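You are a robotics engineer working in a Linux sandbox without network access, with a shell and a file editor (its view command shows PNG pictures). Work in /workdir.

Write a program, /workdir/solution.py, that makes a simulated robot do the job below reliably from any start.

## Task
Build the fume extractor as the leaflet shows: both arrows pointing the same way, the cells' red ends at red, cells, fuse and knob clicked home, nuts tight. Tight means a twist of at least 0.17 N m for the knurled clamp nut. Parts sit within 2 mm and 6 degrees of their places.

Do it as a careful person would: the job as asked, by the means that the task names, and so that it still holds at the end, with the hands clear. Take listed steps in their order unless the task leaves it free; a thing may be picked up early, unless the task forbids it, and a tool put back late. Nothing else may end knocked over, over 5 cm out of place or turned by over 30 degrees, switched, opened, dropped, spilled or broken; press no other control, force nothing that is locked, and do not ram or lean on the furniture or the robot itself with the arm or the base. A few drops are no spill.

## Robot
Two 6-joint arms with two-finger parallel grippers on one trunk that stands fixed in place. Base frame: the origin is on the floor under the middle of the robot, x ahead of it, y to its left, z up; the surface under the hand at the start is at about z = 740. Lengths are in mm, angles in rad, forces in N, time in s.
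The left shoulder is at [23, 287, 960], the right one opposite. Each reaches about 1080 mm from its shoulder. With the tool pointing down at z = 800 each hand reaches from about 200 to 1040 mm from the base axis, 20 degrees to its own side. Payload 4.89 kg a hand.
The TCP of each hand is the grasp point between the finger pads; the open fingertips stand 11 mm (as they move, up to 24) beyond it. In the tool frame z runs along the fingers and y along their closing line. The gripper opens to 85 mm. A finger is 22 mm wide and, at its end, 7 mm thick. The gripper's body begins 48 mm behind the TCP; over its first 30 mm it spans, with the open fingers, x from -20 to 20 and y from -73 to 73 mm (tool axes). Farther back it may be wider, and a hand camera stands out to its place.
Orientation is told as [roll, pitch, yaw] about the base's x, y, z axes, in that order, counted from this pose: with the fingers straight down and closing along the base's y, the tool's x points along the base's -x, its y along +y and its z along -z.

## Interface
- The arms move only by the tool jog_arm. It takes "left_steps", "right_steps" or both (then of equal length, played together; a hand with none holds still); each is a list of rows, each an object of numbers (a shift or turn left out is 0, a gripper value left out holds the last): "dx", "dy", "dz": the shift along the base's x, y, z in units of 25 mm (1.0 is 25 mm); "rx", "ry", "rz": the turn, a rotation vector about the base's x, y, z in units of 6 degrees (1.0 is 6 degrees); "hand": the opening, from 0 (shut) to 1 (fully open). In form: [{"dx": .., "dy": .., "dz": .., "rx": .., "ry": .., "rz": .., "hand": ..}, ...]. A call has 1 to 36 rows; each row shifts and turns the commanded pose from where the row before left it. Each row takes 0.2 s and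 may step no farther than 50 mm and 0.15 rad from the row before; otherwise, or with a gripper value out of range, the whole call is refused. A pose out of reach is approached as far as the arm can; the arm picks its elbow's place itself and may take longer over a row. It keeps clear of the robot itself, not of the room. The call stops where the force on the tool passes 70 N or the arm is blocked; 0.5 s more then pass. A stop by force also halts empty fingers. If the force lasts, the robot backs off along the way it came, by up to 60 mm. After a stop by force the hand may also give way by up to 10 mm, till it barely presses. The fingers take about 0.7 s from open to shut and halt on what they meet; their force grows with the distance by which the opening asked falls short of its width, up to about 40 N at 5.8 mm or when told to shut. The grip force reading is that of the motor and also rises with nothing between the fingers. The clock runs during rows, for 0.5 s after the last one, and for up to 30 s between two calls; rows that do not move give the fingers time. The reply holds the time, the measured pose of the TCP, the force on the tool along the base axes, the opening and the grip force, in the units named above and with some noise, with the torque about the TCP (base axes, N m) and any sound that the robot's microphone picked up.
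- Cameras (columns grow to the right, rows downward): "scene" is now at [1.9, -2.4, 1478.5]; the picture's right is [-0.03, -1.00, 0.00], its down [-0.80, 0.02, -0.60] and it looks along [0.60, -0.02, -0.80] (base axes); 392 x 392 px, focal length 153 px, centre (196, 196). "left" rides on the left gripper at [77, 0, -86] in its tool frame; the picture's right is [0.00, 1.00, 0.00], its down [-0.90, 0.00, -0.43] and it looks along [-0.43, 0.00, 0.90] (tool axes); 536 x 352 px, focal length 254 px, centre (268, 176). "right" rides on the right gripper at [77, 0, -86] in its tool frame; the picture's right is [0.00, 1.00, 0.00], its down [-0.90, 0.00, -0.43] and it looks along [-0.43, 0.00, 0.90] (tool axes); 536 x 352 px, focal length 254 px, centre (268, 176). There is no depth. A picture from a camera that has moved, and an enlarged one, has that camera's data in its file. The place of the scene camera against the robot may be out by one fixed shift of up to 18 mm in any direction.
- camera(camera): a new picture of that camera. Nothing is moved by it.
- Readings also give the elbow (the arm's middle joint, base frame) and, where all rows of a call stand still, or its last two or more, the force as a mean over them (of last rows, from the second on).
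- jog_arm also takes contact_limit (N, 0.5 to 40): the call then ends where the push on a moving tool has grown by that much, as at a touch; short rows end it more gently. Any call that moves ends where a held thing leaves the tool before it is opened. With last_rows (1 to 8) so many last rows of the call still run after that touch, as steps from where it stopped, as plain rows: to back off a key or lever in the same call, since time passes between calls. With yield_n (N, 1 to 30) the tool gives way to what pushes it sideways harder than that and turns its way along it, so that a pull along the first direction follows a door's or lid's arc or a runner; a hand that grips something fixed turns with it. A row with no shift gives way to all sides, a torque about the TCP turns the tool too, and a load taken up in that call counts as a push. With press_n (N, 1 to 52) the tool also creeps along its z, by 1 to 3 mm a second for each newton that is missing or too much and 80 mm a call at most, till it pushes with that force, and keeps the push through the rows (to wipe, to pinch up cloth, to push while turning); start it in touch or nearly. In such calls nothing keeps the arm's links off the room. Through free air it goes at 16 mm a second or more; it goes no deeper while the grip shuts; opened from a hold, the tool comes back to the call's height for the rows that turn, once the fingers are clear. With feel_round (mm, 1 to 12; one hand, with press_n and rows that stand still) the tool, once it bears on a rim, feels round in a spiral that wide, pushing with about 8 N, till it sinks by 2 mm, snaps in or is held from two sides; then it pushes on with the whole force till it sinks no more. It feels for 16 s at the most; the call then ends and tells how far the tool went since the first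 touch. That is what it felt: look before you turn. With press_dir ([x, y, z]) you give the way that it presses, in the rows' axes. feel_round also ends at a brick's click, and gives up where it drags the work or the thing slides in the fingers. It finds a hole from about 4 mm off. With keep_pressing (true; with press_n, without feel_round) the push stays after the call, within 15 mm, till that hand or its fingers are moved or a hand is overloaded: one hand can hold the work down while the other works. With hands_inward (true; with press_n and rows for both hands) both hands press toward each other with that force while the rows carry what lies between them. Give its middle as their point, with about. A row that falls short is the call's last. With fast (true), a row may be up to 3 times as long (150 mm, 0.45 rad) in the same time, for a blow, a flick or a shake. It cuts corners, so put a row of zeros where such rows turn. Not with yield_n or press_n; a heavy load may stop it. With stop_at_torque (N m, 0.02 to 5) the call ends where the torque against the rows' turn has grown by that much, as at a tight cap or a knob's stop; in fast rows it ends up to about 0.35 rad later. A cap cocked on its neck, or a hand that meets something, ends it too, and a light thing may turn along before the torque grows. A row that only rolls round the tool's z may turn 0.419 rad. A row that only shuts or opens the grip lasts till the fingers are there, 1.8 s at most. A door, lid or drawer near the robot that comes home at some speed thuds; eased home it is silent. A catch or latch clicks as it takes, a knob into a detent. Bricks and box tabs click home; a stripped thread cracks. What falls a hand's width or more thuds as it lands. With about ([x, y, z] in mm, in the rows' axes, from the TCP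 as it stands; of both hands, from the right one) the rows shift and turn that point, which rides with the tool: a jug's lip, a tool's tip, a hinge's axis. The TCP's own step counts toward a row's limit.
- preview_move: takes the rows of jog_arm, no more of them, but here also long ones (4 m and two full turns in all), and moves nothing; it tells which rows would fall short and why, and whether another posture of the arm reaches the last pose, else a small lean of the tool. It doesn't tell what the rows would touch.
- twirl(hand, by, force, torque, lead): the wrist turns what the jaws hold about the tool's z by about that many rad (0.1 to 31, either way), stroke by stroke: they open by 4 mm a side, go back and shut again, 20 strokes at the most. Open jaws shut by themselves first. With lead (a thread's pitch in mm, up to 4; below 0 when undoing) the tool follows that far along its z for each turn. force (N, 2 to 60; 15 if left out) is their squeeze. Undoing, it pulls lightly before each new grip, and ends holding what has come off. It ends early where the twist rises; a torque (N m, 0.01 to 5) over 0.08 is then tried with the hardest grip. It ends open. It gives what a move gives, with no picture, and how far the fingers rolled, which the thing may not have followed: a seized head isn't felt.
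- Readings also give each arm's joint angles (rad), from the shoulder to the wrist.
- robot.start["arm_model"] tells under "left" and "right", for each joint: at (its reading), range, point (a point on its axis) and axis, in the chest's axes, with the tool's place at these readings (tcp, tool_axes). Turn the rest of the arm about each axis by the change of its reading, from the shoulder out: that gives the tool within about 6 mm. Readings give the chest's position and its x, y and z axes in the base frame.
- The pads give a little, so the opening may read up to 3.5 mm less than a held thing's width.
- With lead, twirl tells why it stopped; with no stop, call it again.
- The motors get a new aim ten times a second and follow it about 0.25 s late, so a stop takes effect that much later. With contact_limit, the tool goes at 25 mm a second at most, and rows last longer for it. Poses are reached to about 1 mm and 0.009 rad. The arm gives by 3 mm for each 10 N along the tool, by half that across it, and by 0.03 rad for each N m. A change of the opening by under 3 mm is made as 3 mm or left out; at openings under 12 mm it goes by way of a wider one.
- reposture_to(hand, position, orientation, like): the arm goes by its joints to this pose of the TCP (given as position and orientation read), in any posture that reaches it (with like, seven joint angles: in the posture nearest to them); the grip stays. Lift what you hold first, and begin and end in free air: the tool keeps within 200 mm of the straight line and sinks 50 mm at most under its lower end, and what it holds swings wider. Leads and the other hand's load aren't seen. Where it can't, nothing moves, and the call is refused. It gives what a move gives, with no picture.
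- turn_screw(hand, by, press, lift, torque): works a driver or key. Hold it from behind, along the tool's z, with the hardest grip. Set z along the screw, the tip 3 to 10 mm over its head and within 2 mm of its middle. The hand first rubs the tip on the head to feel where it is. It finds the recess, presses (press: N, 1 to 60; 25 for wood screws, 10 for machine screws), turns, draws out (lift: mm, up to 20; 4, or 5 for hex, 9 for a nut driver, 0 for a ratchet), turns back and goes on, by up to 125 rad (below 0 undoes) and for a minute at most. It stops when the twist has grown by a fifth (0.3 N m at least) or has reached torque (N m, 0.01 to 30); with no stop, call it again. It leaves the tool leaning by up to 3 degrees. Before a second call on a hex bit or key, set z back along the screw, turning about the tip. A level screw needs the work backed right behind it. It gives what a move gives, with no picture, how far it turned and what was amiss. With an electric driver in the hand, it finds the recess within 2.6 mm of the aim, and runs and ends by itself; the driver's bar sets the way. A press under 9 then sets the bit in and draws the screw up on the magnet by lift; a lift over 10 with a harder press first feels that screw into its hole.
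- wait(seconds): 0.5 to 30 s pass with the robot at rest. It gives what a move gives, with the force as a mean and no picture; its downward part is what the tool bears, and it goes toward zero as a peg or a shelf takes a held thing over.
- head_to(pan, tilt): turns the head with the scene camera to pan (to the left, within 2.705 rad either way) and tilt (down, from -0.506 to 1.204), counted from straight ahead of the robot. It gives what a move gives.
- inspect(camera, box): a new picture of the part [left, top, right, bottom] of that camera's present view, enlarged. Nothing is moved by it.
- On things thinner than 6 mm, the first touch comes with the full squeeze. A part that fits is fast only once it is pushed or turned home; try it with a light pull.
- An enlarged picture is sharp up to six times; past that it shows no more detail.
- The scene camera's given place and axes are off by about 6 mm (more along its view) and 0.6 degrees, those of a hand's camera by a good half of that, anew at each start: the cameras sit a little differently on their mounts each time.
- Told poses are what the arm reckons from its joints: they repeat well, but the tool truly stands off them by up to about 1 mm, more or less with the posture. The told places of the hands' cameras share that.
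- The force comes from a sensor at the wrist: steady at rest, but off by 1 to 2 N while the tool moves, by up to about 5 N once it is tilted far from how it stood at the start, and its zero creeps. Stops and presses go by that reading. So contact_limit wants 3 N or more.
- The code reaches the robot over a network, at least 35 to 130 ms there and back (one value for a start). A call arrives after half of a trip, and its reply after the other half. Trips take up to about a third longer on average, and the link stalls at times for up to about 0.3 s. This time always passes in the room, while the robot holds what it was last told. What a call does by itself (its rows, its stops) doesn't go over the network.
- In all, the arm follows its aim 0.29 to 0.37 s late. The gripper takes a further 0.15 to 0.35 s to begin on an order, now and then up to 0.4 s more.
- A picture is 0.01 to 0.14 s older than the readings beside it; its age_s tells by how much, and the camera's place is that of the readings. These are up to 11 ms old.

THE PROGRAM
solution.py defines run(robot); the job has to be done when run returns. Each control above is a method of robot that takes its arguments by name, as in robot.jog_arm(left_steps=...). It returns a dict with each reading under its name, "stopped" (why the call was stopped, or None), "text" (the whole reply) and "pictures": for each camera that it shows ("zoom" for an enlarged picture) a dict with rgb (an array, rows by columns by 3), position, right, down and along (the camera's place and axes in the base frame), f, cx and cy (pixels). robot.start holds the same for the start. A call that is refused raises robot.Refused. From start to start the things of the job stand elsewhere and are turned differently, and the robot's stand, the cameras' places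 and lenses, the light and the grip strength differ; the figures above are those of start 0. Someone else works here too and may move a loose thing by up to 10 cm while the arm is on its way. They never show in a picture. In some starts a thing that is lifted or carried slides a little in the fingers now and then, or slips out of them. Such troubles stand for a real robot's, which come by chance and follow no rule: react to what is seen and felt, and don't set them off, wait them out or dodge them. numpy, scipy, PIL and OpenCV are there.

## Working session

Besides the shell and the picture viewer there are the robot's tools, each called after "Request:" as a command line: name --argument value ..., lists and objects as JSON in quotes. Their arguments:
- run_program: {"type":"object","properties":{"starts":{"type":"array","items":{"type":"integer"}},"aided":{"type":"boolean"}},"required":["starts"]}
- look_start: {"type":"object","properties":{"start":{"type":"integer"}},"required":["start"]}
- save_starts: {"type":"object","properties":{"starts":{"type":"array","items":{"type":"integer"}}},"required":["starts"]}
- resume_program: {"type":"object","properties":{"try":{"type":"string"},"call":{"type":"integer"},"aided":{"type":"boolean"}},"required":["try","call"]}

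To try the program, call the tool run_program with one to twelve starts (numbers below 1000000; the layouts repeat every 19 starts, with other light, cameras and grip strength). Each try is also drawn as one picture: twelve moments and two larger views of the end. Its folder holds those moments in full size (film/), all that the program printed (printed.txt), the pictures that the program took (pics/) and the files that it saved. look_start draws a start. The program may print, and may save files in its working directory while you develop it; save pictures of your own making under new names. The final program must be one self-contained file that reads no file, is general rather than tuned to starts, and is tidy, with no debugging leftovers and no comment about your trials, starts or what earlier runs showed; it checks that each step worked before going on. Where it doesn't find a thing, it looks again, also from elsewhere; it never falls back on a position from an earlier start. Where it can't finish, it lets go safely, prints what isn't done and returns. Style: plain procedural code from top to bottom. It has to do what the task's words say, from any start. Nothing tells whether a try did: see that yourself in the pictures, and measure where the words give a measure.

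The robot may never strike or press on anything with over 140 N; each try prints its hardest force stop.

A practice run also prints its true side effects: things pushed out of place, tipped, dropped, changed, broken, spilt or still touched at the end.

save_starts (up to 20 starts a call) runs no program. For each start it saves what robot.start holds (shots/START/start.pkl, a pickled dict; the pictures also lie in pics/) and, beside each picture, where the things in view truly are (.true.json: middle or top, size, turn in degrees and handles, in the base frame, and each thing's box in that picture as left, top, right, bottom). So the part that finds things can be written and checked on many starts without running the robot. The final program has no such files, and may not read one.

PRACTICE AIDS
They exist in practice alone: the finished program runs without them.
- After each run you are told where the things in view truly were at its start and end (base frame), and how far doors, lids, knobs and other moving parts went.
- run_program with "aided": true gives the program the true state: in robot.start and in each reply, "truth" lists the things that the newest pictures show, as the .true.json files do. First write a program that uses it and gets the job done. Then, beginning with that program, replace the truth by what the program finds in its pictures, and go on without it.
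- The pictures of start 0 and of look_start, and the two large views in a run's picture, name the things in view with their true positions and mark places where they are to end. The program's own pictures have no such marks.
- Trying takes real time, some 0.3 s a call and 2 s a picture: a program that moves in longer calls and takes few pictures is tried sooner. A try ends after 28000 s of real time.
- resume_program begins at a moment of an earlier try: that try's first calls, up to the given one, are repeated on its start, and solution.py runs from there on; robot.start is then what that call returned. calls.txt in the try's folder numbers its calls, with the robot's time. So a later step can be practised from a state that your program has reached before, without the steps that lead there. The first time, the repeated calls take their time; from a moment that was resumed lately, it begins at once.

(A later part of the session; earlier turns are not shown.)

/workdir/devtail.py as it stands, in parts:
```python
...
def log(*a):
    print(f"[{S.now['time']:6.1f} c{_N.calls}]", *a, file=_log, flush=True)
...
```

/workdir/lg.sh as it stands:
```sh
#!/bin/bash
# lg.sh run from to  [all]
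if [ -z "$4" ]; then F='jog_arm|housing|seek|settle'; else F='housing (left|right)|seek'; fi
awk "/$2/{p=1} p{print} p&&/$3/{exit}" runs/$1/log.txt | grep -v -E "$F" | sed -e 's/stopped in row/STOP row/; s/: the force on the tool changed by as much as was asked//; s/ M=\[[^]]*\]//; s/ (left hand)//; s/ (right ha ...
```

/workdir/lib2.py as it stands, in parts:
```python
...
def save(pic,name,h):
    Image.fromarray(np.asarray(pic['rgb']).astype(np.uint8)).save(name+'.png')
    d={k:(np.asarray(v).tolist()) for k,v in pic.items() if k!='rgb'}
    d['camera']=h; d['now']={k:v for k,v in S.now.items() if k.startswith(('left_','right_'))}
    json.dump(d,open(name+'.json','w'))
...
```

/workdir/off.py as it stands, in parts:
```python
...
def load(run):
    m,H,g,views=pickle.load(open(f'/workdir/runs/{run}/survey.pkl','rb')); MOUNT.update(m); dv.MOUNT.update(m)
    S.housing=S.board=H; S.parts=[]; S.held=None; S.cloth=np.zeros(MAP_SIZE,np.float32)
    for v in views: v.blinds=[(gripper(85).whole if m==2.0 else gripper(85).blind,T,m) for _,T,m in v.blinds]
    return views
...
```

```bash
cd /workdir; grep -h -E "TWIRL|twirl" runs/014_*/log.txt | cut -c1-330
```

```text
[ 591.4 c344]    twirl 0 {'by': 24, 'torque': 0.24, 'lead': 0.8} r p=[ -7.3 -58.9  99.6] o=[   0.1    0.  -129.9] F=[-0.1, 0.2, -0.4] M=[-0.02, 0.01, 0.02] w=34.3 g=0.0 fingers rolled: 18.5 | strokes: 7
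[ 591.4 c344] TWIRL {'stopped': None, 'time': 591.4, 'fingers rolled': 18.5, 'strokes': 7}
[1095.1 c669]    twirl 0 {'by': 24, 'torque': 0.24, 'lead': 0.8} r p=[ -7.2 -59.1 100. ] o=[   0.1   -0.4 -139.8] F=[-0.3, -0.5, 0.7] M=[0.06, -0.06, -0.02] w=34.3 g=0.0 fingers rolled: 18.675 | strokes: 7
[1095.1 c669] TWIRL {'stopped': None, 'time': 1095.1, 'fingers rolled': 18.675, 'strokes': 7}
[1506.6 c955]    twirl 0 {'by': 24, 'torque': 0.24, 'lead': 0.8} r p=[ -8.4 -58.7 100.7] o=[   0.5    0.1 -130.4] F=[-0.2, 0.2, -0.1] M=[-0.04, -0.03, 0.0] w=34.4 g=0.0 fingers rolled: 18.5 | strokes: 7
[1506.6 c955] TWIRL {'stopped': None, 'time': 1506.6, 'fingers rolled': 18.5, 'strokes': 7}
[ 670.5 c375]    twirl 0 {'by': 24, 'torque': 0.24, 'lead': 0.8} r p=[ -7.7 -58.9 100.9] o=[  -0.6   -0.4 -128.3] F=[-0.3, 0.0, 0.2] M=[0.01, -0.03, -0.04] w=34.3 g=0.0 fingers rolled: 18.5 | strokes: 7
[ 670.5 c375] TWIRL {'stopped': None, 'time': 670.5, 'fingers rolled': 18.5, 'strokes': 7}
[ 798.7 c413]    twirl 0 {'by': 24, 'torque': 0.24, 'lead': 0.8} l p=[ 71.4  59.4 101.3] o=[  -0.3   -1.1 -169.8] F=[0.5, -0.2, 0.2] M=[0.01, 0.1, 0.01] w=35.9 g=0.0 fingers rolled: 18.675 | strokes: 7
[ 798.7 c413] TWIRL {'stopped': None, 'time': 798.7, 'fingers rolled': 18.675, 'strokes': 7}
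[ 898.4 c426]    twirl 0 {'by': 24, 'torque': 0.24, 'lead': 0.8} l p=[71.4 56.9 99.5] o=[  -0.4    0.2 -100.8] F=[0.8, 0.1, 0.4] M=[-0.03, 0.11, 0.01] w=36.3 g=0.0 fingers rolled: 17.349 | strokes: 8 | stopped: the twist at the wrist rose to the torque asked for
[ 898.4 c426] TWIRL {'stopped': 'the twist at the wrist rose to the torque asked for', 'time': 898.4, 'fingers rolled': 17.349, 'strokes': 8}
[1225.8 c811]    twirl 0 {'by': 24, 'torque': 0.24, 'lead': 0.8} r p=[ -8.1 -58.2 100.8] o=[   0.5   -0.1 -140. ] F=[-0.9, 0.3, -0.1] M=[-0.04, -0.13, -0.01] w=36.0 g=0.1 fingers rolled: 18.151 | strokes: 7
[1225.8 c811] TWIRL {'stopped': None, 'time': 1225.8, 'fingers rolled': 18.151, 'strokes': 7}
[1322.5 c824]    twirl 0 {'by': 24, 'torque': 0.24, 'lead': 0.8} r p=[ -7.6 -57.4 101.2] o=[ -0.5   0.  -66.8] F=[-0.7, 0.2, 0.3] M=[-0.02, -0.11, 0.0] w=36.4 g=0.0 fingers rolled: 17.401 | strokes: 8 | stopped: the twist at the wrist rose to the torque asked for
[1322.5 c824] TWIRL {'stopped': 'the twist at the wrist rose to the torque asked for', 'time': 1322.5, 'fingers rolled': 17.401, 'strokes': 8}
[ 616.4 c371]    twirl 0 {'by': 24, 'torque': 0.24, 'lead': 0.8} r p=[ -7.5 -58.7 101.9] o=[   0.2   -0.4 -131. ] F=[-0.7, 0.3, -0.6] M=[-0.04, -0.1, 0.01] w=35.6 g=0.0 fingers rolled: 18.5 | strokes: 7
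[ 616.4 c371] TWIRL {'stopped': None, 'time': 616.4, 'fingers rolled': 18.5, 'strokes': 7}
```

```bash
cd /workdir; grep -h -E "heard" runs/014_*/log.txt | sed -e 's/ M=\[[^]]*\]//; s/: the force on the tool changed by as much as was asked//; s/, .press_dir.: \[0, 0, -1\]//' | cut -c1-200;  W=170 ./lg.sh 014_start3 '= fuse' 'done fuse' all | grep -v -E "recognise|settle" | sed -n '6,80p'
```

```text
[ 179.1 c115]    jog_arm 7 {'press_n': 16} r p=[-26.8  36.3  49.9] o=[-0.2 -0.4  0.1] F=[-1.3, -2.0, 15.6] w=0.0 g=29.7 heard: snap
[ 252.5 c162]    jog_arm 8 {'contact_limit': 4} r p=[-65.9  36.7  36.1] o=[-15.2  -0.6  90.2] F=[0.7, -0.3, 1.3] w=17.8 g=39.7 heard: snap | stopped in row 8 (right hand)
[ 346.5 c216]    jog_arm 7 {'press_n': 26} r p=[-49.7 -27.6  57.9] o=[-0.3 -0.5 90.3] F=[-6.2, -2.7, 26.0] w=4.9 g=37.2 heard: snap
[ 403.3 c251]    jog_arm 7 {'press_n': 16} r p=[-49.8 -58.1  51.7] o=[ 0.   0.9 60. ] F=[-4.1, -1.6, 17.1] w=19.6 g=39.3 heard: snap
[ 228.3 c164]    jog_arm 8 {'contact_limit': 4} r p=[-35.8  37.2  35. ] o=[-24.9  -0.3  90.4] F=[-1.0, 0.9, 1.0] w=17.9 g=32.6 heard: snap | stopped in row 8 (right hand)
[ 318.1 c215]    jog_arm 8 {'contact_limit': 4} r p=[-65.2  35.6  35.3] o=[ 14.9  -0.1 -90. ] F=[-3.9, -1.1, 8.1] w=17.9 g=33.0 heard: snap
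[ 442.2 c288]    jog_arm 7 {'press_n': 26} r p=[-48.8 -27.6  67.4] o=[ 0.2 -0.4  0.1] F=[-3.2, -2.4, 26.4] w=0.0 g=23.0 heard: snap
[ 499.8 c327]    jog_arm 7 {'press_n': 16} r p=[-51.  -56.4  52.2] o=[  1.   -4.  -60.8] F=[-3.4, -2.1, 15.2] w=19.5 g=32.6 heard: snap
[ 169.2 c108]    jog_arm 9 {'contact_limit': 4} r p=[-36.4  36.4  35.4] o=[-25.7   1.1  89.4] F=[0.6, 1.1, -0.6] w=18.1 g=42.9 heard: snap | stopped in row 9 (right hand)
[1331.8 c881]    jog_arm 7 {'press_n': 26} l p=[-49.6 -58.1  64.7] o=[  0.1  -0.3 -44.7] F=[-5.6, 2.4, 25.5] w=0.0 g=32.9 heard: snap
[ 135.6 c95]    jog_arm 9 {'contact_limit': 4} r p=[-36.5  36.7  35.4] o=[-25.6   0.2  90.1] F=[0.0, 1.0, 1.3] w=17.9 g=26.1 heard: snap | stopped in row 9 (right hand)
[ 229.0 c146]    jog_arm 8 {'contact_limit': 4} r p=[-67.6  35.6  36.1] o=[-20.   -0.6  90.7] F=[0.4, 1.5, 1.5] w=18.3 g=26.1 heard: snap | stopped in row 8 (right hand)
[ 408.9 c242]    jog_arm 7 {'press_n': 26} l p=[-48.4 -27.9  67.7] o=[ -0.1  -0.4 -45. ] F=[-4.7, 4.4, 26.6] w=0.0 g=15.9 heard: snap
[ 488.8 c292]    jog_arm 7 {'press_n': 26} l p=[-49.2 -58.1  64.7] o=[  0.2  -0.1 -45.1] F=[-5.0, 2.9, 26.0] w=0.0 g=15.3 heard: snap
[ 171.6 c109]    jog_arm 7 {'press_n': 16} r p=[-27.3  36.4  50.3] o=[-0.2 -0.4  0. ] F=[-1.6, -2.6, 15.9] w=0.0 g=22.6 heard: snap
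[ 887.5 c616]    jog_arm 7 {'press_n': 26} l p=[-48.6 -27.5  68. ] o=[  0.   -0.3 -45.1] F=[-3.6, 4.8, 25.5] w=0.0 g=23.0 heard: snap
[1037.5 c717]    jog_arm 7 {'press_n': 16} l p=[-50.4 -56.8  53. ] o=[ -0.2  -2.8 -60.3] F=[-2.4, 3.0, 15.3] w=20.1 g=32.8 heard: snap
[ 130.9 c90]    jog_arm 8 {'contact_limit': 4} r p=[-36.8  36.6  35.3] o=[-25.2  -0.3  89.9] F=[0.8, -0.1, -0.7] w=18.3 g=41.3 heard: snap | stopped in row 8 (right hand)
[ 231.3 c156]    jog_arm 8 {'contact_limit': 4} r p=[-65.7  36.9  35.9] o=[-15.4   0.1  89.8] F=[0.4, -0.2, -0.8] w=18.3 g=40.8 heard: snap | stopped in row 8 (right hand)
[ 354.3 c233]    jog_arm 7 {'press_n': 26} r p=[-48.6 -27.3  68. ] o=[-0.5 -0.2 45.2] F=[-4.8, -3.7, 25.2] w=0.0 g=31.3 heard: snap
[ 435.0 c278]    jog_arm 7 {'press_n': 16} r p=[-49.6 -57.3  64.9] o=[-0.1 -0.3 45.1] F=[-2.7, -1.8, 16.5] w=0.0 g=30.8 heard: snap
[ 290.5 c175] plan fuse 0.4s cost 49.5 left hold 4 take 18.7 short 1 wide 24
[ 290.5 c175] >> take fuse
[ 299.1 c176]    jog_arm 25  r p=[-164.6 -399.2  402.5] o=[  0.  -35.1  67.9] F=[0.7, 1.5, -0.2] w=85.0 g=0.1 
[ 302.5 c177]    jog_arm 12  l p=[-131.6  -20.7   79.9] o=[  -0.1  -30.  -155.2] F=[-0.3, 1.6, 0.2] w=24.6 g=0.1 
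[ 305.3 c178]    jog_arm 10 {'cl': 10} l p=[-131.8  -20.5   44.3] o=[  -0.1  -30.  -155.1] F=[-0.8, 1.3, 0.9] w=24.6 g=0.1 
[ 306.4 c180]    jog_arm 1  l p=[-134.   -22.    40.1] o=[  -0.1  -30.  -155.1] F=[-0.4, 0.9, 0.3] w=24.6 g=0.0 
[ 308.6 c181]    jog_arm 7 {'cl': 8} l p=[-141.9  -25.    29. ] o=[  -0.1  -30.  -155.1] F=[-0.5, 1.4, 0.1] w=24.6 g=0.2 
[ 311.5 c182]    jog_arm 14 {'cl': 3} l p=[-142.   -25.1   25.3] o=[  -0.1  -30.1 -155.1] F=[-0.1, 1.2, 1.0] w=24.6 g=0.0 STOP row 12
[ 312.6 c183]    jog_arm 2  l p=[-141.8  -24.8   26.4] o=[  -0.1  -30.  -155.1] F=[-0.2, 1.1, 0.1] w=24.6 g=0.0 
[ 314.0 c184]    jog_arm 1  l p=[-141.8  -24.8   26.4] o=[  -0.1  -30.  -155.1] F=[-0.2, 1.3, 0.1] w=18.7 g=25.9 
[ 315.5 c185]    jog_arm 4  l p=[-142.2  -24.9   48.4] o=[  -0.1  -30.  -155.1] F=[-0.2, 1.6, -0.9] w=18.7 g=26.1 
[ 315.5 c185] << take True
[ 315.5 c185] >> put_in fuse
[ 316.7 c186]    jog_arm 1  l p=[-142.   -25.2   78.1] o=[   0.1  -29.9 -155.1] F=[-0.1, 0.2, 0.0] w=18.7 g=25.6 
[ 320.3 c187]    jog_arm 14  l p=[-74.6 -27.7  78.2] o=[   0.2   60.1 -179.5] F=[2.4, -1.1, 1.3] w=18.7 g=25.5 
[ 321.6 c188]    jog_arm 3  l p=[-75.2 -27.9  66.5] o=[   0.2   60.1 -179.5] F=[2.2, -0.7, 2.2] w=18.7 g=25.9 
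[ 321.6 c191] hold True change in tool [-0.16 -0.1  -1.05 -0.24  0.3   0.17]
[ 321.6 c191] << put_in False
[ 321.6 c191] >> put_down fuse
[ 324.0 c192]    jog_arm 1  l p=[-75.4 -27.6  71.6] o=[   0.2   60.1 -179.5] F=[2.7, -0.5, 0.5] w=18.7 g=25.9 
[ 329.2 c193]    jog_arm 22  l p=[-269.1   53.4   71.1] o=[ -0.3 -30.1 -29.6] F=[0.9, -0.3, 0.5] w=18.7 g=25.9 
[ 330.1 c194]    jog_arm 1  l p=[-268.    52.5   57.1] o=[ -0.5 -30.8 -29.6] F=[0.9, 0.9, 2.1] w=18.7 g=26.2 
[ 332.9 c195]    jog_arm 10 {'cl': 10} l p=[-268.    52.8   21.1] o=[ -0.3 -30.1 -29.7] F=[0.9, 0.7, 1.9] w=18.7 g=26.1 
[ 335.1 c196]    jog_arm 14 {'cl': 3} l p=[-267.7   52.7   15.8] o=[ -0.3 -30.1 -29.7] F=[1.1, -0.7, 1.8] w=18.7 g=25.8 STOP row 9
[ 336.5 c197]    jog_arm 1  l p=[-267.8   52.7   15.8] o=[ -0.3 -30.1 -29.7] F=[0.9, -0.4, 1.1] w=30.8 g=0.1 
[ 337.6 c198]    jog_arm 2  l p=[-273.8   56.1   28.3] o=[ -0.3 -30.1 -29.7] F=[2.3, 0.7, 0.7] w=30.8 g=0.0 
[ 337.6 c198] << put_down None
[ 337.6 c198] >> study fuse
[ 338.9 c199]    jog_arm 1  l p=[-274.1   56.2   42.4] o=[ -0.3 -30.1 -29.7] F=[1.8, 0.1, 0.5] w=30.8 g=0.2 
[ 341.0 c200]    jog_arm 7  l p=[-264.    48.5   65. ] o=[  0.  -15.   -0.1] F=[0.4, -0.4, -0.4] w=30.8 g=0.1 
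[ 344.8 c202]    jog_arm 14  l p=[-259.9   52.1   64.1] o=[ -0.2 -15.  -90. ] F=[0.8, -0.2, 0.1] w=30.8 g=0.1 
[ 344.8 c203] << study True
[ 344.8 c203] plan fuse 0.2s cost 36.4 left hold 6 take 10.6 short 0 wide 31
[ 344.8 c203] >> take fuse
[ 349.9 c204]    jog_arm 9  l p=[-282.4   61.8   66.2] o=[ -0.1 -37.7 -29.7] F=[2.4, -0.6, 1.2] w=30.8 g=0.1 
[ 352.4 c205]    jog_arm 9 {'cl': 10} l p=[-282.6   60.9   31.5] o=[  0.2 -38.1 -30. ] F=[1.3, 0.0, 1.7] w=30.8 g=0.1 
[ 353.5 c207]    jog_arm 1  l p=[-279.8   58.8   27.3] o=[  0.2 -38.1 -29.5] F=[1.6, -0.6, 1.8] w=30.8 g=0.0 
[ 355.6 c208]    jog_arm 7 {'cl': 8} l p=[-271.7   55.    16.8] o=[  0.2 -38.1 -29.5] F=[1.7, 0.2, 1.1] w=30.8 g=0.0 
[ 358.3 c209]    jog_arm 14 {'cl': 3} l p=[-271.4   54.8   14.3] o=[ -0.3 -38.  -29.1] F=[1.7, -0.6, 1.4] w=30.8 g=0.0 STOP row 10
[ 359.4 c210]    jog_arm 2  l p=[-271.5   54.8   15.2] o=[ -0.3 -38.  -29.1] F=[1.1, 0.2, 1.2] w=30.8 g=0.0 
[ 360.8 c211]    jog_arm 1  l p=[-271.5   54.8   15.3] o=[ -0.3 -38.1 -29.1] F=[1.2, 0.3, 1.2] w=18.7 g=25.8 
[ 362.4 c212]    jog_arm 4  l p=[-271.8   55.2   37.4] o=[ -0.3 -38.  -29.1] F=[1.5, -0.3, 0.4] w=18.7 g=25.7 
[ 362.4 c212] << take True
[ 362.4 c212] >> put_in fuse
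[ 363.8 c213]    jog_arm 2  l p=[-271.9   55.2   82.5] o=[ -0.3 -38.  -29.1] F=[1.6, -0.1, 0.3] w=18.7 g=25.8 
[ 368.7 c214]    jog_arm 21  l p=[-75.1 -29.4  82.7] o=[   0.2   51.9 -179.7] F=[2.6, 0.1, 1.3] w=18.7 g=25.6 
[ 370.1 c215]    jog_arm 3  l p=[-73.6 -27.4  69.8] o=[   0.2   51.9 -179.6] F=[2.0, -0.4, 2.0] w=18.7 g=26.0 
[ 370.1 c218] hold True change in tool [-0.6  -0.    0.17 -0.04  0.42 -0.05]
[ 370.1 c218] >> line_up 
[ 372.3 c219]    jog_arm 1  l p=[-73.4 -28.3  62.7] o=[   0.2   51.5 -179.6] F=[2.7, -0.3, 2.1] w=18.7 g=26.1 
[ 374.1 c220]    jog_arm 5  l p=[-74.5 -28.3  57.4] o=[   0.2   51.4 -179.6] F=[1.7, -0.6, 1.7] w=18.7 g=25.8 
[ 374.1 c223] hold True change in tool [ 0.04 -0.    0.    0.1  -0.03 -0.04]
[ 376.0 c224]    jog_arm 1  l p=[-73.6 -27.4  61.6] o=[   0.2   51.9 -179.6] F=[2.9, 0.2, 0.9] w=18.7 g=25.4 
[ 377.5 c225]    jog_arm 4  l p=[-73.3 -28.4  57.7] o=[   0.2   51.4 -179.6] F=[2.0, 0.1, 1.5] w=18.7 g=25.8 
[ 377.5 c228] hold True change in tool [ 0.15  0.04 -0.02  0.12 -0.32 -0.13]
[ 377.5 c228] << line_up True
[ 377.5 c228] >> sink 
[ 381.0 c229]    jog_arm 9 {'cl': 4} l p=[-73.5 -28.3  49.6] o=[   0.2   51.4 -179.6] F=[3.0, -0.6, 3.0] w=18.7 g=25.8 
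[ 382.5 c230]    jog_arm 4 {'cl': 4} l p=[-73.7 -28.3  49.4] o=[   0.3   51.7 -179.5] F=[3.1, -0.6, 3.4] w=18.7 g=25.3 STOP row 4
[ 382.5 c230] << sink 1.1395034303957559
[ 383.9 c231]    jog_arm 1  l p=[-73.7 -28.3  49.4] o=[   0.3   51.7 -179.5] F=[2.8, -0.6, 2.5] w=31.2 g=0.1 
[ 385.2 c232]    jog_arm 3  l p=[-85.5 -28.9  57.7] o=[   0.3   51.7 -179.5] F=[2.6, 0.5, 1.3] w=31.2 g=0.1 
[ 385.2 c232] << put_in True
[ 385.2 c232] >> study fuse
[ 386.5 c233]    jog_arm 1  l p=[-85.3 -28.6  72.9] o=[   0.3   51.7 -179.5] F=[2.5, 0.5, 0.4] w=31.2 g=0.0 
[ 392.4 c234]    jog_arm 26  l p=[-54.2 -28.4 106.5] o=[ -0.3 -15.2   0.2] F=[0.5, 0.0, -0.1] w=31.2 g=0.0 
[ 396.2 c236]    jog_arm 14  l p=[-49.  -23.4 107.9] o=[  0.1 -15.  -90.2] F=[0.8, 0.3, 0.4] w=31.2 g=0.0 
[ 396.2 c237] << study True
[ 396.2 c238] >> fasten fuse
[ 401.2 c239]    jog_arm 7  l p=[-49.2 -28.1 111.5] o=[  0.1   0.  -44.9] F=[-0.3, 0.4, -0.2] w=0.0 g=20.9 
[ 404.0 c240]    jog_arm 10 {'cl': 10} l p=[-49.2 -27.8  76. ] o=[ -0.3  -0.3 -44.9] F=[0.3, 0.0, 0.7] w=0.0 g=19.9 
[ 406.8 c241]    jog_arm 13 {'cl': 4} l p=[-49.4 -27.9  69.7] o=[ -0.3  -0.3 -44.9] F=[-1.3, 0.7, 1.5] w=0.0 g=16.2 STOP row 11
[ 406.8 c241] >> press 
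[ 408.9 c242]    jog_arm 7 {'press_n': 26} l p=[-48.4 -27.9  67.7] o=[ -0.1  -0.4 -45. ] F=[-4.7, 4.4, 26.6] w=0.0 g=15.9 heard: snap
[ 411.1 c243]    jog_arm 7 {'press_n': 2} l p=[-49.9 -27.8  68.3] o=[ -0.3  -0.2 -44.9] F=[-0.5, 1.1, 1.6] w=0.0 g=20.8 
```

```bash
cd /workdir; for k in 0 5; do W=170 ./lg.sh 014_start$k '>> sink' 'done inner' all | grep -v -E "settle" | sed -n '1,12p;16,17p'; done; W=170 ./lg.sh 014_start5 '= fuse' 'done knob' | grep -v -E "recognise|>> study|line_up|>> sink|>> press" | head -70
```

```text
[ 135.4 c96] >> sink 
[ 139.2 c97]    jog_arm 10 {'cl': 4} r p=[-37.4  37.7  42. ] o=[-29.8   0.7  89.7] F=[1.1, -0.9, 1.0] w=17.8 g=40.7 
[ 140.1 c98]    jog_arm 1 {'cl': 8} r p=[-37.3  37.9  40.7] o=[-29.9   0.7  89.7] F=[1.6, -1.0, 3.7] w=17.8 g=39.9 
[ 141.9 c99]    jog_arm 6 {'cl': 4} r p=[-37.6  37.7  38.5] o=[-29.8   0.6  89.6] F=[1.9, -0.5, 1.9] w=17.8 g=39.9 STOP row 6
[ 141.9 c99] << sink 5.412843257242596
[ 143.3 c100]    jog_arm 1  r p=[-37.6  37.7  38.5] o=[-29.8   0.6  89.6] F=[1.2, -0.6, 2.0] w=25.9 g=0.0 
[ 144.4 c101]    jog_arm 2  r p=[-44.5  37.8  51.4] o=[-29.8   0.6  89.6] F=[1.1, -0.8, 1.1] w=25.9 g=0.1 
[ 144.4 c101] << put_in True
[ 144.4 c101] >> study cell
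[ 145.6 c102]    jog_arm 1  r p=[-44.5  37.5  66.3] o=[-29.8   0.6  89.7] F=[1.3, -0.5, 1.0] w=25.9 g=0.1 
[ 149.2 c103]    jog_arm 14  r p=[-60.4  37.1 127.4] o=[  0.2 -14.9   0.2] F=[0.4, -0.7, 0.4] w=25.9 g=0.1 
[ 153.0 c105]    jog_arm 14  r p=[-28.3  66.8 127.9] o=[ -0.1 -14.8 -90. ] F=[0.5, -0.1, 0.9] w=25.9 g=0.0 
[ 164.2 c109]    jog_arm 14  r p=[-28.2  66.5 132.4] o=[ -0.1 -14.9 -89.9] F=[0.9, -0.1, 0.8] w=25.9 g=0.1 
[ 164.2 c110] recognise cell 2 w 0.64 sup 0.93 col 0.69 n 345 at [-28.06  36.17  22.49] up [ 0.71 -0.01  0.71] 0.9s o034_r_cell.jpg
[ 128.5 c90] >> sink 
[ 132.2 c91]    jog_arm 10 {'cl': 4} r p=[-37.8  36.8  42.3] o=[-30.    1.   89.8] F=[1.4, -0.3, -0.1] w=18.0 g=33.0 
[ 133.2 c92]    jog_arm 1 {'cl': 8} r p=[-37.8  36.8  41.8] o=[-30.1   1.   89.8] F=[1.8, 0.0, 1.2] w=18.0 g=32.7 
[ 134.6 c93]    jog_arm 6 {'cl': 4} r p=[-37.7  36.9  40.4] o=[-30.    1.   89.8] F=[2.0, 0.2, 0.1] w=18.0 g=32.5 STOP row 4
[ 134.6 c93] << sink 6.463159977082807
[ 135.9 c94]    jog_arm 1  r p=[-37.7  36.9  40.4] o=[-30.    1.   89.8] F=[1.2, -0.2, 0.1] w=26.0 g=0.1 
[ 137.0 c95]    jog_arm 2  r p=[-44.6  37.1  52.8] o=[-30.    1.   89.8] F=[0.9, -0.3, -0.8] w=26.0 g=0.0 
[ 137.0 c95] << put_in True
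[ 137.0 c95] >> study cell
[ 138.3 c96]    jog_arm 1  r p=[-44.3  36.8  67.9] o=[-30.    1.   89.8] F=[1.2, -0.2, -0.1] w=26.0 g=0.2 
[ 141.8 c97]    jog_arm 14  r p=[-60.2  36.  126.4] o=[  0.  -15.3   0.2] F=[0.5, 0.2, -0.3] w=26.0 g=0.0 
[ 145.6 c99]    jog_arm 14  r p=[-28.6  67.1 126.1] o=[  0.1 -15.1 -90.2] F=[-0.8, -0.3, -0.7] w=26.0 g=0.0 
[ 156.8 c103]    jog_arm 14  r p=[-27.9  67.9 133.1] o=[  0.  -15.1 -89.9] F=[-1.0, -0.4, -0.5] w=26.0 g=0.0 
[ 156.8 c104] recognise cell 2 w 0.62 sup 0.86 col 0.73 n 345 at [-27.92  36.13  23.03] up [ 0.54 -0.01  0.84] 0.6s o033_r_cell.jpg
[ 605.4 c419] ======= fuse
[ 617.3 c423] << study True
[ 617.3 c423] plan fuse 0.4s cost 36.0 right hold 7 take 9.0 short 1 wide 31
[ 617.3 c423] >> take fuse
[ 637.7 c432] << take True
[ 637.7 c432] >> put_in fuse
[ 644.2 c438] hold False change in tool [ 0.  0.  0. -0.  0. -0.]
[ 644.2 c438] << put_in False
[ 644.2 c438] >> put_down fuse
[ 658.6 c445] << put_down None
[ 666.2 c450] << study True
[ 666.2 c450] plan fuse 0.2s cost 36.5 right hold 9 take 9.6 short 1 wide 31
[ 666.2 c450] >> take fuse
[ 675.4 c453] << take False
[ 682.5 c457] << study True
[ 682.5 c457] plan fuse 0.1s cost 41.6 right hold 7 take 8.8 short 1 wide 31
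[ 682.5 c457] >> take fuse
[ 691.3 c460] << take False
[ 691.3 c460] >> survey fuse
[ 733.8 c501] << survey None
[ 743.3 c505] << study True
[ 743.3 c505] plan fuse 0.2s cost 37.9 left hold 6 take 12.7 short 0 wide 31
[ 743.3 c505] >> take fuse
[ 750.9 c508] << take False
[ 760.6 c512] << study False
[ 760.6 c512] >> survey fuse
[ 813.7 c568] << survey None
[ 826.8 c572] << study True
[ 826.8 c572] plan fuse 0.2s cost 46.2 left hold 7 take 7.2 short 0 wide 31
[ 826.8 c572] >> take fuse
[ 845.5 c581] << take True
[ 845.5 c581] >> put_in fuse
[ 851.7 c587] hold True change in tool [ 0.64  0.   -0.87 -0.05  0.42  0.06]
[ 855.3 c592] hold True change in tool [ 0.19 -0.    1.33 -0.04 -1.85 -0.12]
[ 858.8 c597] hold True change in tool [ 0.46 -0.04  0.21 -0.07 -0.86 -0.14]
[ 862.1 c602] hold True change in tool [-0.59 -0.04 -0.02 -0.07  1.18 -0.02]
[ 866.5 c604] << sink 1.3443246788704073
[ 868.7 c606] << put_in True
[ 875.8 c611] << study True
[ 875.8 c612] >> fasten fuse
[ 889.6 c617] << press True
[ 891.0 c618] << fasten None
[ 898.4 c623] << study True
[ 898.4 c624] ======= done fuse True [0.27 0.02 0.38]
[ 898.4 c624] ======= knob
[ 908.5 c628] << study True
[ 908.5 c628] plan knob 1.4s cost 10.5 left hold 0 take 2.0 short 0 wide 32
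[ 908.5 c628] >> take knob
[ 916.5 c631] << take False
[ 924.1 c636] << study True
[ 924.1 c636] plan knob 1.1s cost 10.5 left hold 1 take 2.0 short 0 wide 32
[ 924.1 c636] >> take knob
[ 932.1 c639] << take False
[ 939.8 c644] << study True
[ 939.8 c644] plan knob 1.6s cost 16.5 left hold 0 take 2.0 short 0 wide 32
[ 939.8 c644] >> take knob
[ 948.1 c647] << take False
[ 948.1 c647] >> survey knob
[ 997.3 c691] << survey None
[1006.7 c695] << study True
[1006.7 c695] plan knob 1.5s cost 16.5 left hold 1 take 2.0 short 0 wide 32
[1006.7 c695] >> take knob
[1021.3 c702] << take True
[1021.3 c702] >> put_in knob
[1025.6 c708] hold True change in tool [-1.35 -0.1   0.26 -0.11  3.05  0.  ]
[1029.3 c713] hold True change in tool [-0.53  0.08  0.43  0.09  0.61 -0.  ]
[1035.4 c716] << sink 0.43942352058160594
[1039.6 c718] << press True
[1042.2 c720] << put_in True
[1050.1 c725] << study True
```

```bash
cd /workdir; awk '/= fuse/{p=1} p{print} /done knob/{exit}' runs/014_start5/log.txt | grep -E "settle|recognise" | cut -c1-170 | head -48
```

```text
[ 617.3 c423] settle fuse w 0.93 sup 0.94 col 0.99 n 407 moved [-1.04 -0.53 -0.43  0.53  0.96  1.75] o200_fuse.jpg
[ 617.3 c423] recognise fuse 2 w 0.93 sup 0.94 col 0.99 n 407 at [-187.47   -5.33   -8.61] up [ 1.   -0.01 -0.01] 1.0s o201_r_fuse.jpg
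[ 617.3 c423] recognise fuse 2 w 0.93 sup 0.94 col 0.99 n 407 at [-187.47   -5.33   -8.61] up [ 1.   -0.01 -0.01] 3.2s o202_r_fuse.jpg
[ 628.0 c426] settle fuse w 0.96 sup 0.96 col 1.00 n 180 moved [ 0.04 -0.15 -0.22 -0.12 -0.04  0.  ] o203_fuse.jpg
[ 644.2 c438] settle fuse w 0.00 sup 0.78 col 0.00 n 112 moved [ 2.07 -0.01 -0.23  0.01 -2.81  0.  ] o204_fuse.jpg
[ 644.2 c438] settle fuse w 0.00 sup 0.80 col 0.00 n 120 moved [ 1.56 -0.    0.27  0.   -0.18 -0.  ] o205_fuse.jpg
[ 666.2 c450] settle fuse w 0.84 sup 0.92 col 0.92 n 446 moved [ 0.43 -0.07 -0.59 -0.23 -0.62  0.43] o206_fuse.jpg
[ 666.2 c450] recognise fuse 2 w 0.84 sup 0.92 col 0.92 n 446 at [-259.59  -24.91   -8.63] up [ 1.   -0.01 -0.01] 0.5s o207_r_fuse.jpg
[ 666.2 c450] recognise fuse 2 w 0.83 sup 0.91 col 0.90 n 446 at [-259.59  -24.91   -8.64] up [ 1.   -0.01 -0.01] 2.1s o208_r_fuse.jpg
[ 675.4 c453] settle fuse w 0.00 sup 0.62 col 0.00 n 102 moved [ 0.02 -0.32  0.23  0.04 -0.01  0.  ] o209_fuse.jpg
[ 682.5 c457] settle fuse w 0.82 sup 0.90 col 0.90 n 446 moved [ 0.04  0.01  0.09  0.12 -0.76 -0.15] o210_fuse.jpg
[ 682.5 c457] recognise fuse 2 w 0.82 sup 0.90 col 0.90 n 446 at [-259.52  -24.86   -8.71] up [ 1.    0.   -0.01] 0.6s o211_r_fuse.jpg
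[ 682.5 c457] recognise fuse 2 w 0.82 sup 0.90 col 0.90 n 446 at [-259.52  -24.86   -8.72] up [ 1.    0.   -0.01] 2.0s o212_r_fuse.jpg
[ 691.3 c460] settle fuse w 0.00 sup 0.70 col 0.00 n 103 moved [ 0.02 -0.13 -0.04 -0.04 -0.02 -0.  ] o213_fuse.jpg
[ 743.3 c505] settle fuse w 0.83 sup 0.91 col 0.92 n 446 moved [-0.04  0.49 -0.88 -0.42 -0.22  2.1 ] o236_fuse.jpg
[ 743.3 c505] recognise fuse 2 w 0.83 sup 0.91 col 0.92 n 446 at [-259.69  -24.99   -8.  ] up [ 1.   -0.02 -0.02] 0.4s o237_r_fuse.jpg
[ 743.3 c505] recognise fuse 2 w 0.83 sup 0.91 col 0.92 n 446 at [-259.69  -24.99   -8.  ] up [ 1.   -0.02 -0.02] 1.6s o238_r_fuse.jpg
[ 750.9 c508] settle fuse w 0.00 sup 0.01 col 0.00 n 154 moved [-0.03 -0.02  0.18 -0.02 -0.   -0.  ] o239_fuse.jpg
[ 760.6 c512] settle fuse w 0.00 sup 0.00 col 0.00 n 446 moved [-0.41 -0.73  0.02 -1.27  0.52 -0.08] o240_fuse.jpg
[ 760.6 c512] recognise fuse 2 w 0.00 sup 0.01 col 0.00 n 440 at [-260.77  -29.37   -5.51] up [ 0.99 -0.11  0.09] 0.7s o241_r_fuse.jpg
[ 760.6 c512] recognise fuse 2 w 0.00 sup 0.01 col 0.00 n 336 at [-260.59  -33.18   -8.5 ] up [-0.3   0.07  0.95] 1.6s o242_r_fuse.jpg
[ 826.8 c572] settle fuse w 0.86 sup 0.93 col 0.93 n 446 moved [-2.12 -0.28 -0.2  -0.26 -4.14 -8.52] o270_fuse.jpg
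[ 826.8 c572] recognise fuse 2 w 0.86 sup 0.93 col 0.93 n 446 at [-197.64   47.12   -8.23] up [ 1.   -0.01 -0.01] 0.8s o271_r_fuse.jpg
[ 826.8 c572] recognise fuse 2 w 0.86 sup 0.93 col 0.93 n 446 at [-197.65   47.12   -8.22] up [ 1.   -0.01 -0.01] 2.3s o272_r_fuse.jpg
[ 836.0 c575] settle fuse w 0.96 sup 0.96 col 1.00 n 180 moved [ 0.09 -0.2   0.14  0.08  0.01  0.  ] o273_fuse.jpg
[ 851.7 c587] settle fuse w 0.91 sup 0.95 col 0.96 n 170 moved [ 1.25 -0.03 -0.15 -0.07 -0.42  0.  ] o274_fuse.jpg
[ 851.7 c587] settle fuse w 0.91 sup 0.95 col 0.96 n 170 moved [-0.35 -0.03  0.06 -0.08 -0.66  0.01] o275_fuse.jpg
[ 855.3 c592] settle fuse w 0.87 sup 0.90 col 0.96 n 167 moved [-1.67 -0.02 -0.2   0.07  1.85  0.1 ] o276_fuse.jpg
[ 855.3 c592] settle fuse w 0.83 sup 0.85 col 0.97 n 190 moved [-0.7  -0.02 -0.05  0.04  3.15  0.17] o277_fuse.jpg
[ 858.8 c597] settle fuse w 0.88 sup 0.89 col 0.98 n 190 moved [-0.23  0.01 -0.13  0.07  0.86  0.15] o278_fuse.jpg
[ 858.8 c597] settle fuse w 0.88 sup 0.89 col 0.98 n 190 moved [-0.23  0.01 -0.13  0.07  0.86  0.15] o279_fuse.jpg
[ 862.1 c602] settle fuse w 0.87 sup 0.90 col 0.96 n 190 moved [ 0.14 -0.   -0.03 -0.03 -1.18  0.07] o280_fuse.jpg
[ 862.1 c602] settle fuse w 0.84 sup 0.88 col 0.96 n 194 moved [ 1.34 -0.01  0.17 -0.07 -3.49  0.09] o281_fuse.jpg
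[ 875.8 c611] settle fuse w 0.88 sup 0.92 col 0.95 n 271 moved [-0.15  0.07  0.99 -0.41  1.12  0.44] o282_fuse.jpg
[ 875.8 c611] recognise fuse 2 w 0.88 sup 0.92 col 0.95 n 271 at [-49.52 -28.11  36.45] up [-0.02 -0.01  1.  ] 0.4s o283_r_fuse.jpg
[ 875.8 c611] recognise fuse 2 w 0.91 sup 0.92 col 0.99 n 228 at [-49.75 -28.13  36.68] up [ 0.01 -0.    1.  ] 1.7s o284_r_fuse.jpg
[ 898.4 c623] settle fuse w 0.92 sup 0.93 col 0.99 n 271 moved [ 0.16  0.12 -1.24  0.36 -0.79  0.57] o285_fuse.jpg
[ 898.4 c623] recognise fuse 2 w 0.92 sup 0.93 col 0.99 n 271 at [-49.71 -28.06  35.44] up [0.01 0.01 1.  ] 0.5s o286_r_fuse.jpg
[ 898.4 c623] recognise fuse 2 w 0.92 sup 0.93 col 0.99 n 271 at [-49.71 -28.07  35.43] up [0.01 0.   1.  ] 1.9s o287_r_fuse.jpg
[ 908.5 c628] settle knob w 0.80 sup 0.83 col 0.96 n 392 moved [ 0.07  2.59 -1.83 12.73 -0.35 -2.63] o288_knob.jpg
[ 908.5 c628] recognise knob 2 w 0.83 sup 0.84 col 0.99 n 392 at [-184.74  -95.22   -2.88] up [-0.02  0.01  1.  ] 0.5s o289_r_knob.jpg
[ 908.5 c628] recognise knob 2 w 0.82 sup 0.83 col 0.99 n 392 at [-184.73  -95.23   -2.9 ] up [-0.02  0.01  1.  ] 1.8s o290_r_knob.jpg
[ 916.5 c631] settle knob w 0.00 sup 0.98 col 0.00 n 0 moved [-0.3   0.28  0.27  0.    0.    0.  ] o291_knob.jpg
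[ 924.1 c636] settle knob w 0.77 sup 0.78 col 0.99 n 392 moved [-0.31  0.02  0.03  1.41  1.41  0.74] o292_knob.jpg
[ 924.1 c636] recognise knob 2 w 0.77 sup 0.78 col 0.99 n 392 at [-184.82  -95.41   -2.85] up [-0.02  0.02  1.  ] 0.4s o293_r_knob.jpg
[ 924.1 c636] recognise knob 2 w 0.76 sup 0.78 col 0.98 n 392 at [-184.82  -95.44   -2.84] up [-0.02  0.01  1.  ] 1.8s o294_r_knob.jpg
[ 932.1 c639] settle knob w 0.00 sup 0.98 col 0.00 n 0 moved [ 0.09 -0.37  0.26 -0.   -0.    0.  ] o295_knob.jpg
[ 939.8 c644] settle knob w 0.82 sup 0.83 col 0.98 n 394 moved [-0.02  0.28 -0.03  0.53  0.94  1.49] o296_knob.jpg
```

```bash
cd /workdir/runs/014_start5; python3 - <<'E'
from PIL import Image
import glob
fs=[glob.glob(f'o{n}_*')[0] for n in (203,204,209,210,213,291,295,274)]
ims=[Image.open(f) for f in fs]; ims=[i.resize((i.width*2//3,i.height*2//3)) for i in ims]
W=Image.new('RGB',(1608,352*4)); x=y=0
for i in ims:
    if x+i.width>1608: x=0;y+=352
    W.paste(i,(x,y)); x+=i.width
W.save('/tmp/m.png')
E
```

```text
(no output)
```

View /tmp/m.png

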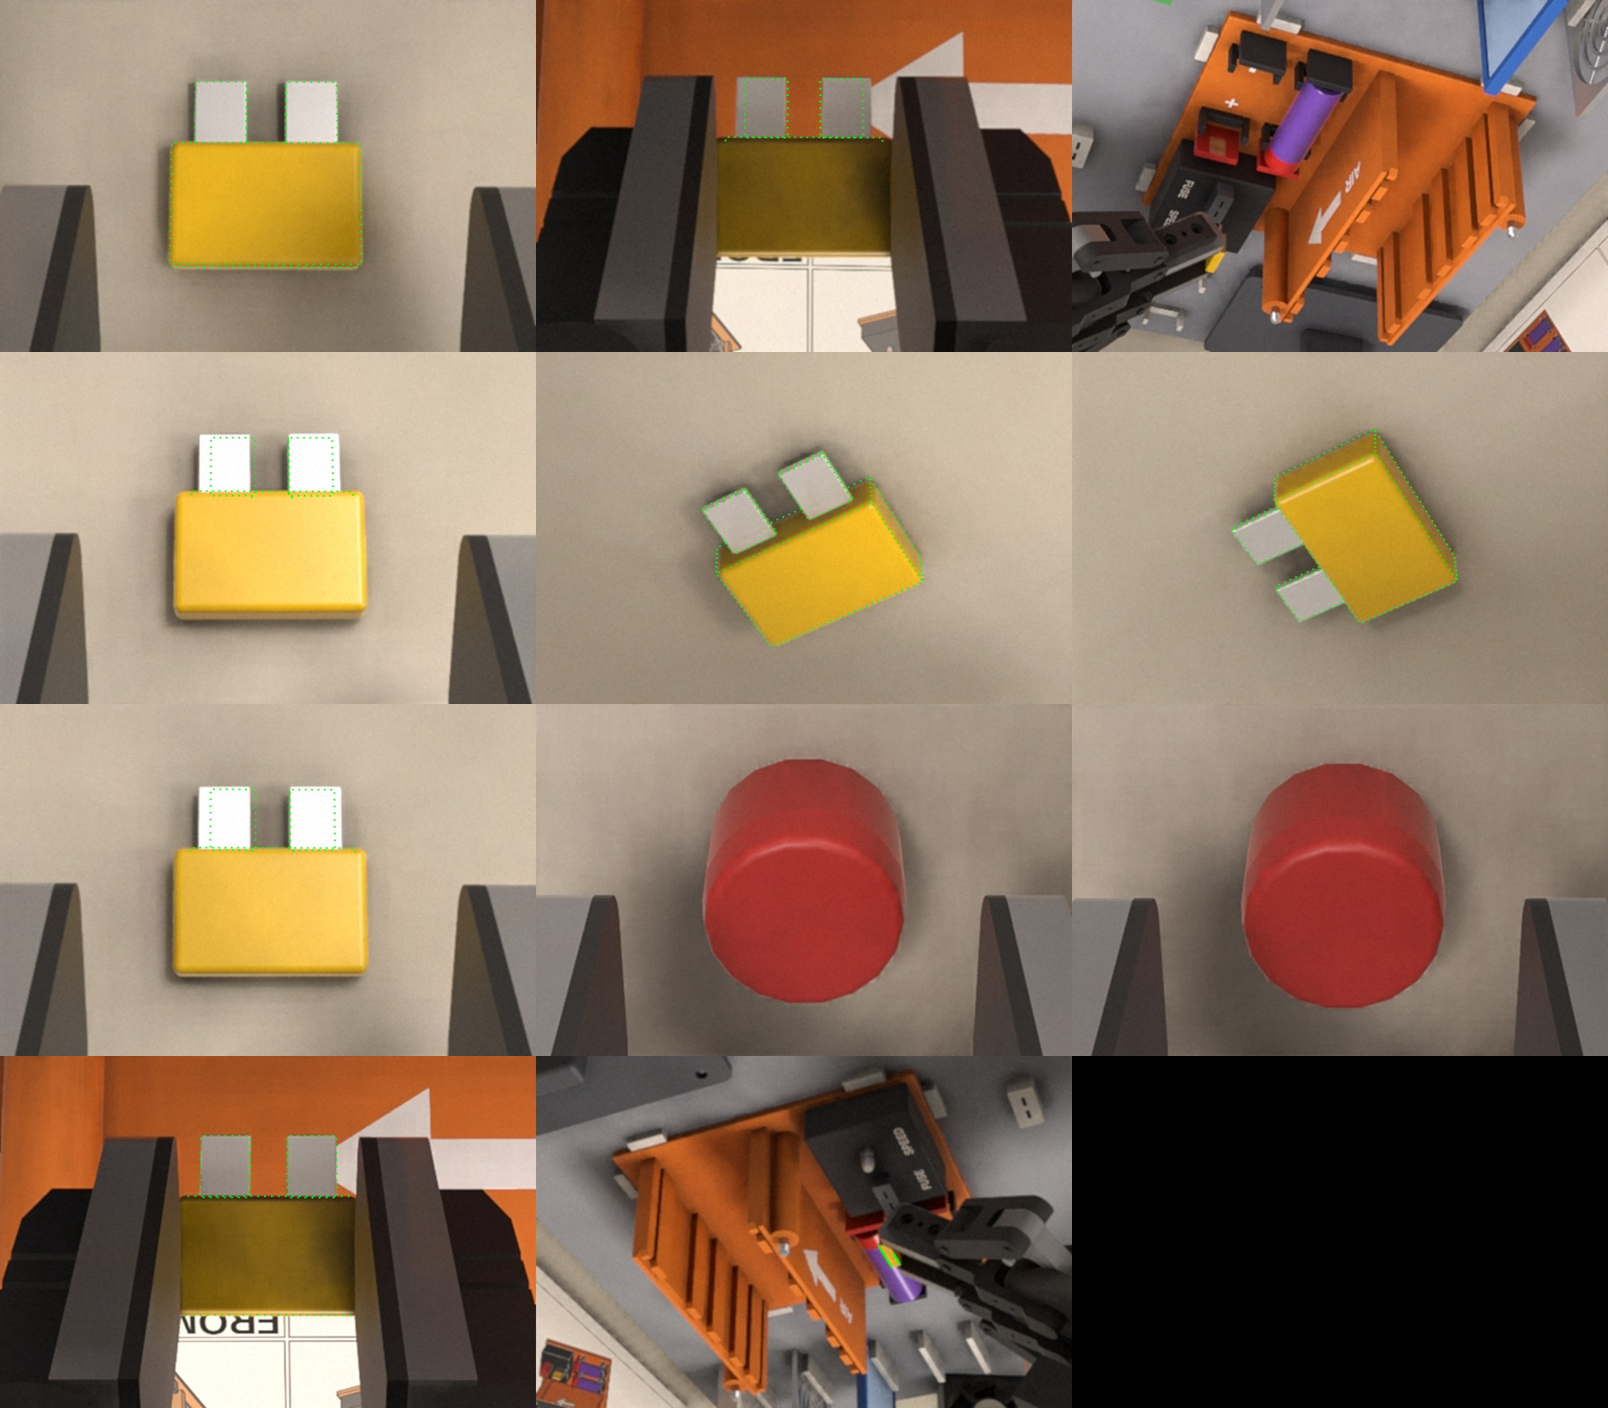

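```bash
cd /workdir; python3 - <<'E'
import pickle,numpy as np,glob
for f in sorted(glob.glob('runs/014_start5/state*.pkl')):
    d=pickle.load(open(f,'rb')); e=lambda T:np.abs(T[:3,:3]@T[:3,:3].T-np.eye(3)).max()
    print(f[-12:],'%.0e'%e(d['S']['housing']),' '.join(f"{p['kind']}:{e(p['T']):.0e}" for p in d['parts'] if p['T'] is not None))
E
python3 - <<'E'
from PIL import Image
import re,glob
def last(run,a,b):
    t=open(f'/workdir/runs/{run}/log.txt').read(); t=t[t.index(a):]; t=t[:t.index(b)]
    return f'/workdir/runs/{run}/'+re.findall(r'recognise.*(o\d+_\S+jpg)',t)[-1]
fs=[last('014_start0','= far nut','turn_over'),last('014_start5','= outer cell','turn_over'),last('014_start14','= outer cell','turn_over'),last('014_start14','= fuse','turn_over')]
W=Image.new('RGB',(1072,352*4))
for k,f in enumerate(fs): W.paste(Image.open(f).resize((1072,352)),(0,352*k))
W.save('/tmp/m.png')
E
```

```text
/state10.pkl 6e-15 fan:8e-13 dust:2e-12 pleated:2e-12 carbon:2e-12 guard:2e-12 guard:3e-12 cell:3e-15 cell:9e-10 fuse:6e-16 knob:2e-14 cover:2e-12 nut:6e-13 nut:3e-14
/state11.pkl 5e-15 fan:8e-13 dust:2e-12 pleated:2e-12 carbon:2e-12 guard:2e-12 guard:3e-12 cell:3e-15 cell:9e-10 fuse:6e-16 knob:2e-14 cover:2e-14 nut:6e-13 nut:3e-14
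/state12.pkl 4e-15 fan:8e-13 dust:2e-12 pleated:2e-12 carbon:2e-12 guard:2e-12 guard:3e-12 cell:3e-15 cell:9e-10 fuse:6e-16 knob:2e-14 cover:2e-14 nut:1e-14 nut:3e-14
/state13.pkl 4e-15 fan:2e-03 dust:6e-03 pleated:5e-03 carbon:4e-03 guard:5e-03 guard:8e-03 cell:3e-15 cell:2e-12 fuse:6e-16 knob:2e-14 cover:2e-14 nut:1e-14
5/state7.pkl 6e-15 fan:6e-14 dust:7e-14 pleated:1e-13 carbon:7e-14 guard:5e-14 guard:5e-14 cell:3e-15 cell:3e-14 fuse:5e-14 knob:7e-16 cover:5e-14 nut:3e-14 nut:5e-14
5/state8.pkl 6e-15 fan:2e-04 dust:2e-04 pleated:3e-04 carbon:2e-04 guard:1e-04 guard:1e-04 cell:3e-15 fuse:1e-04 knob:2e-06 cover:1e-04 nut:1e-04 nut:9e-05
5/state9.pkl 4e-15 fan:2e-14 dust:6e-14 pleated:5e-14 carbon:4e-14 guard:5e-14 guard:9e-14 cell:3e-15 cell:2e-11 fuse:6e-16 knob:3e-03 cover:5e-14 nut:2e-14 nut:1e-01
```

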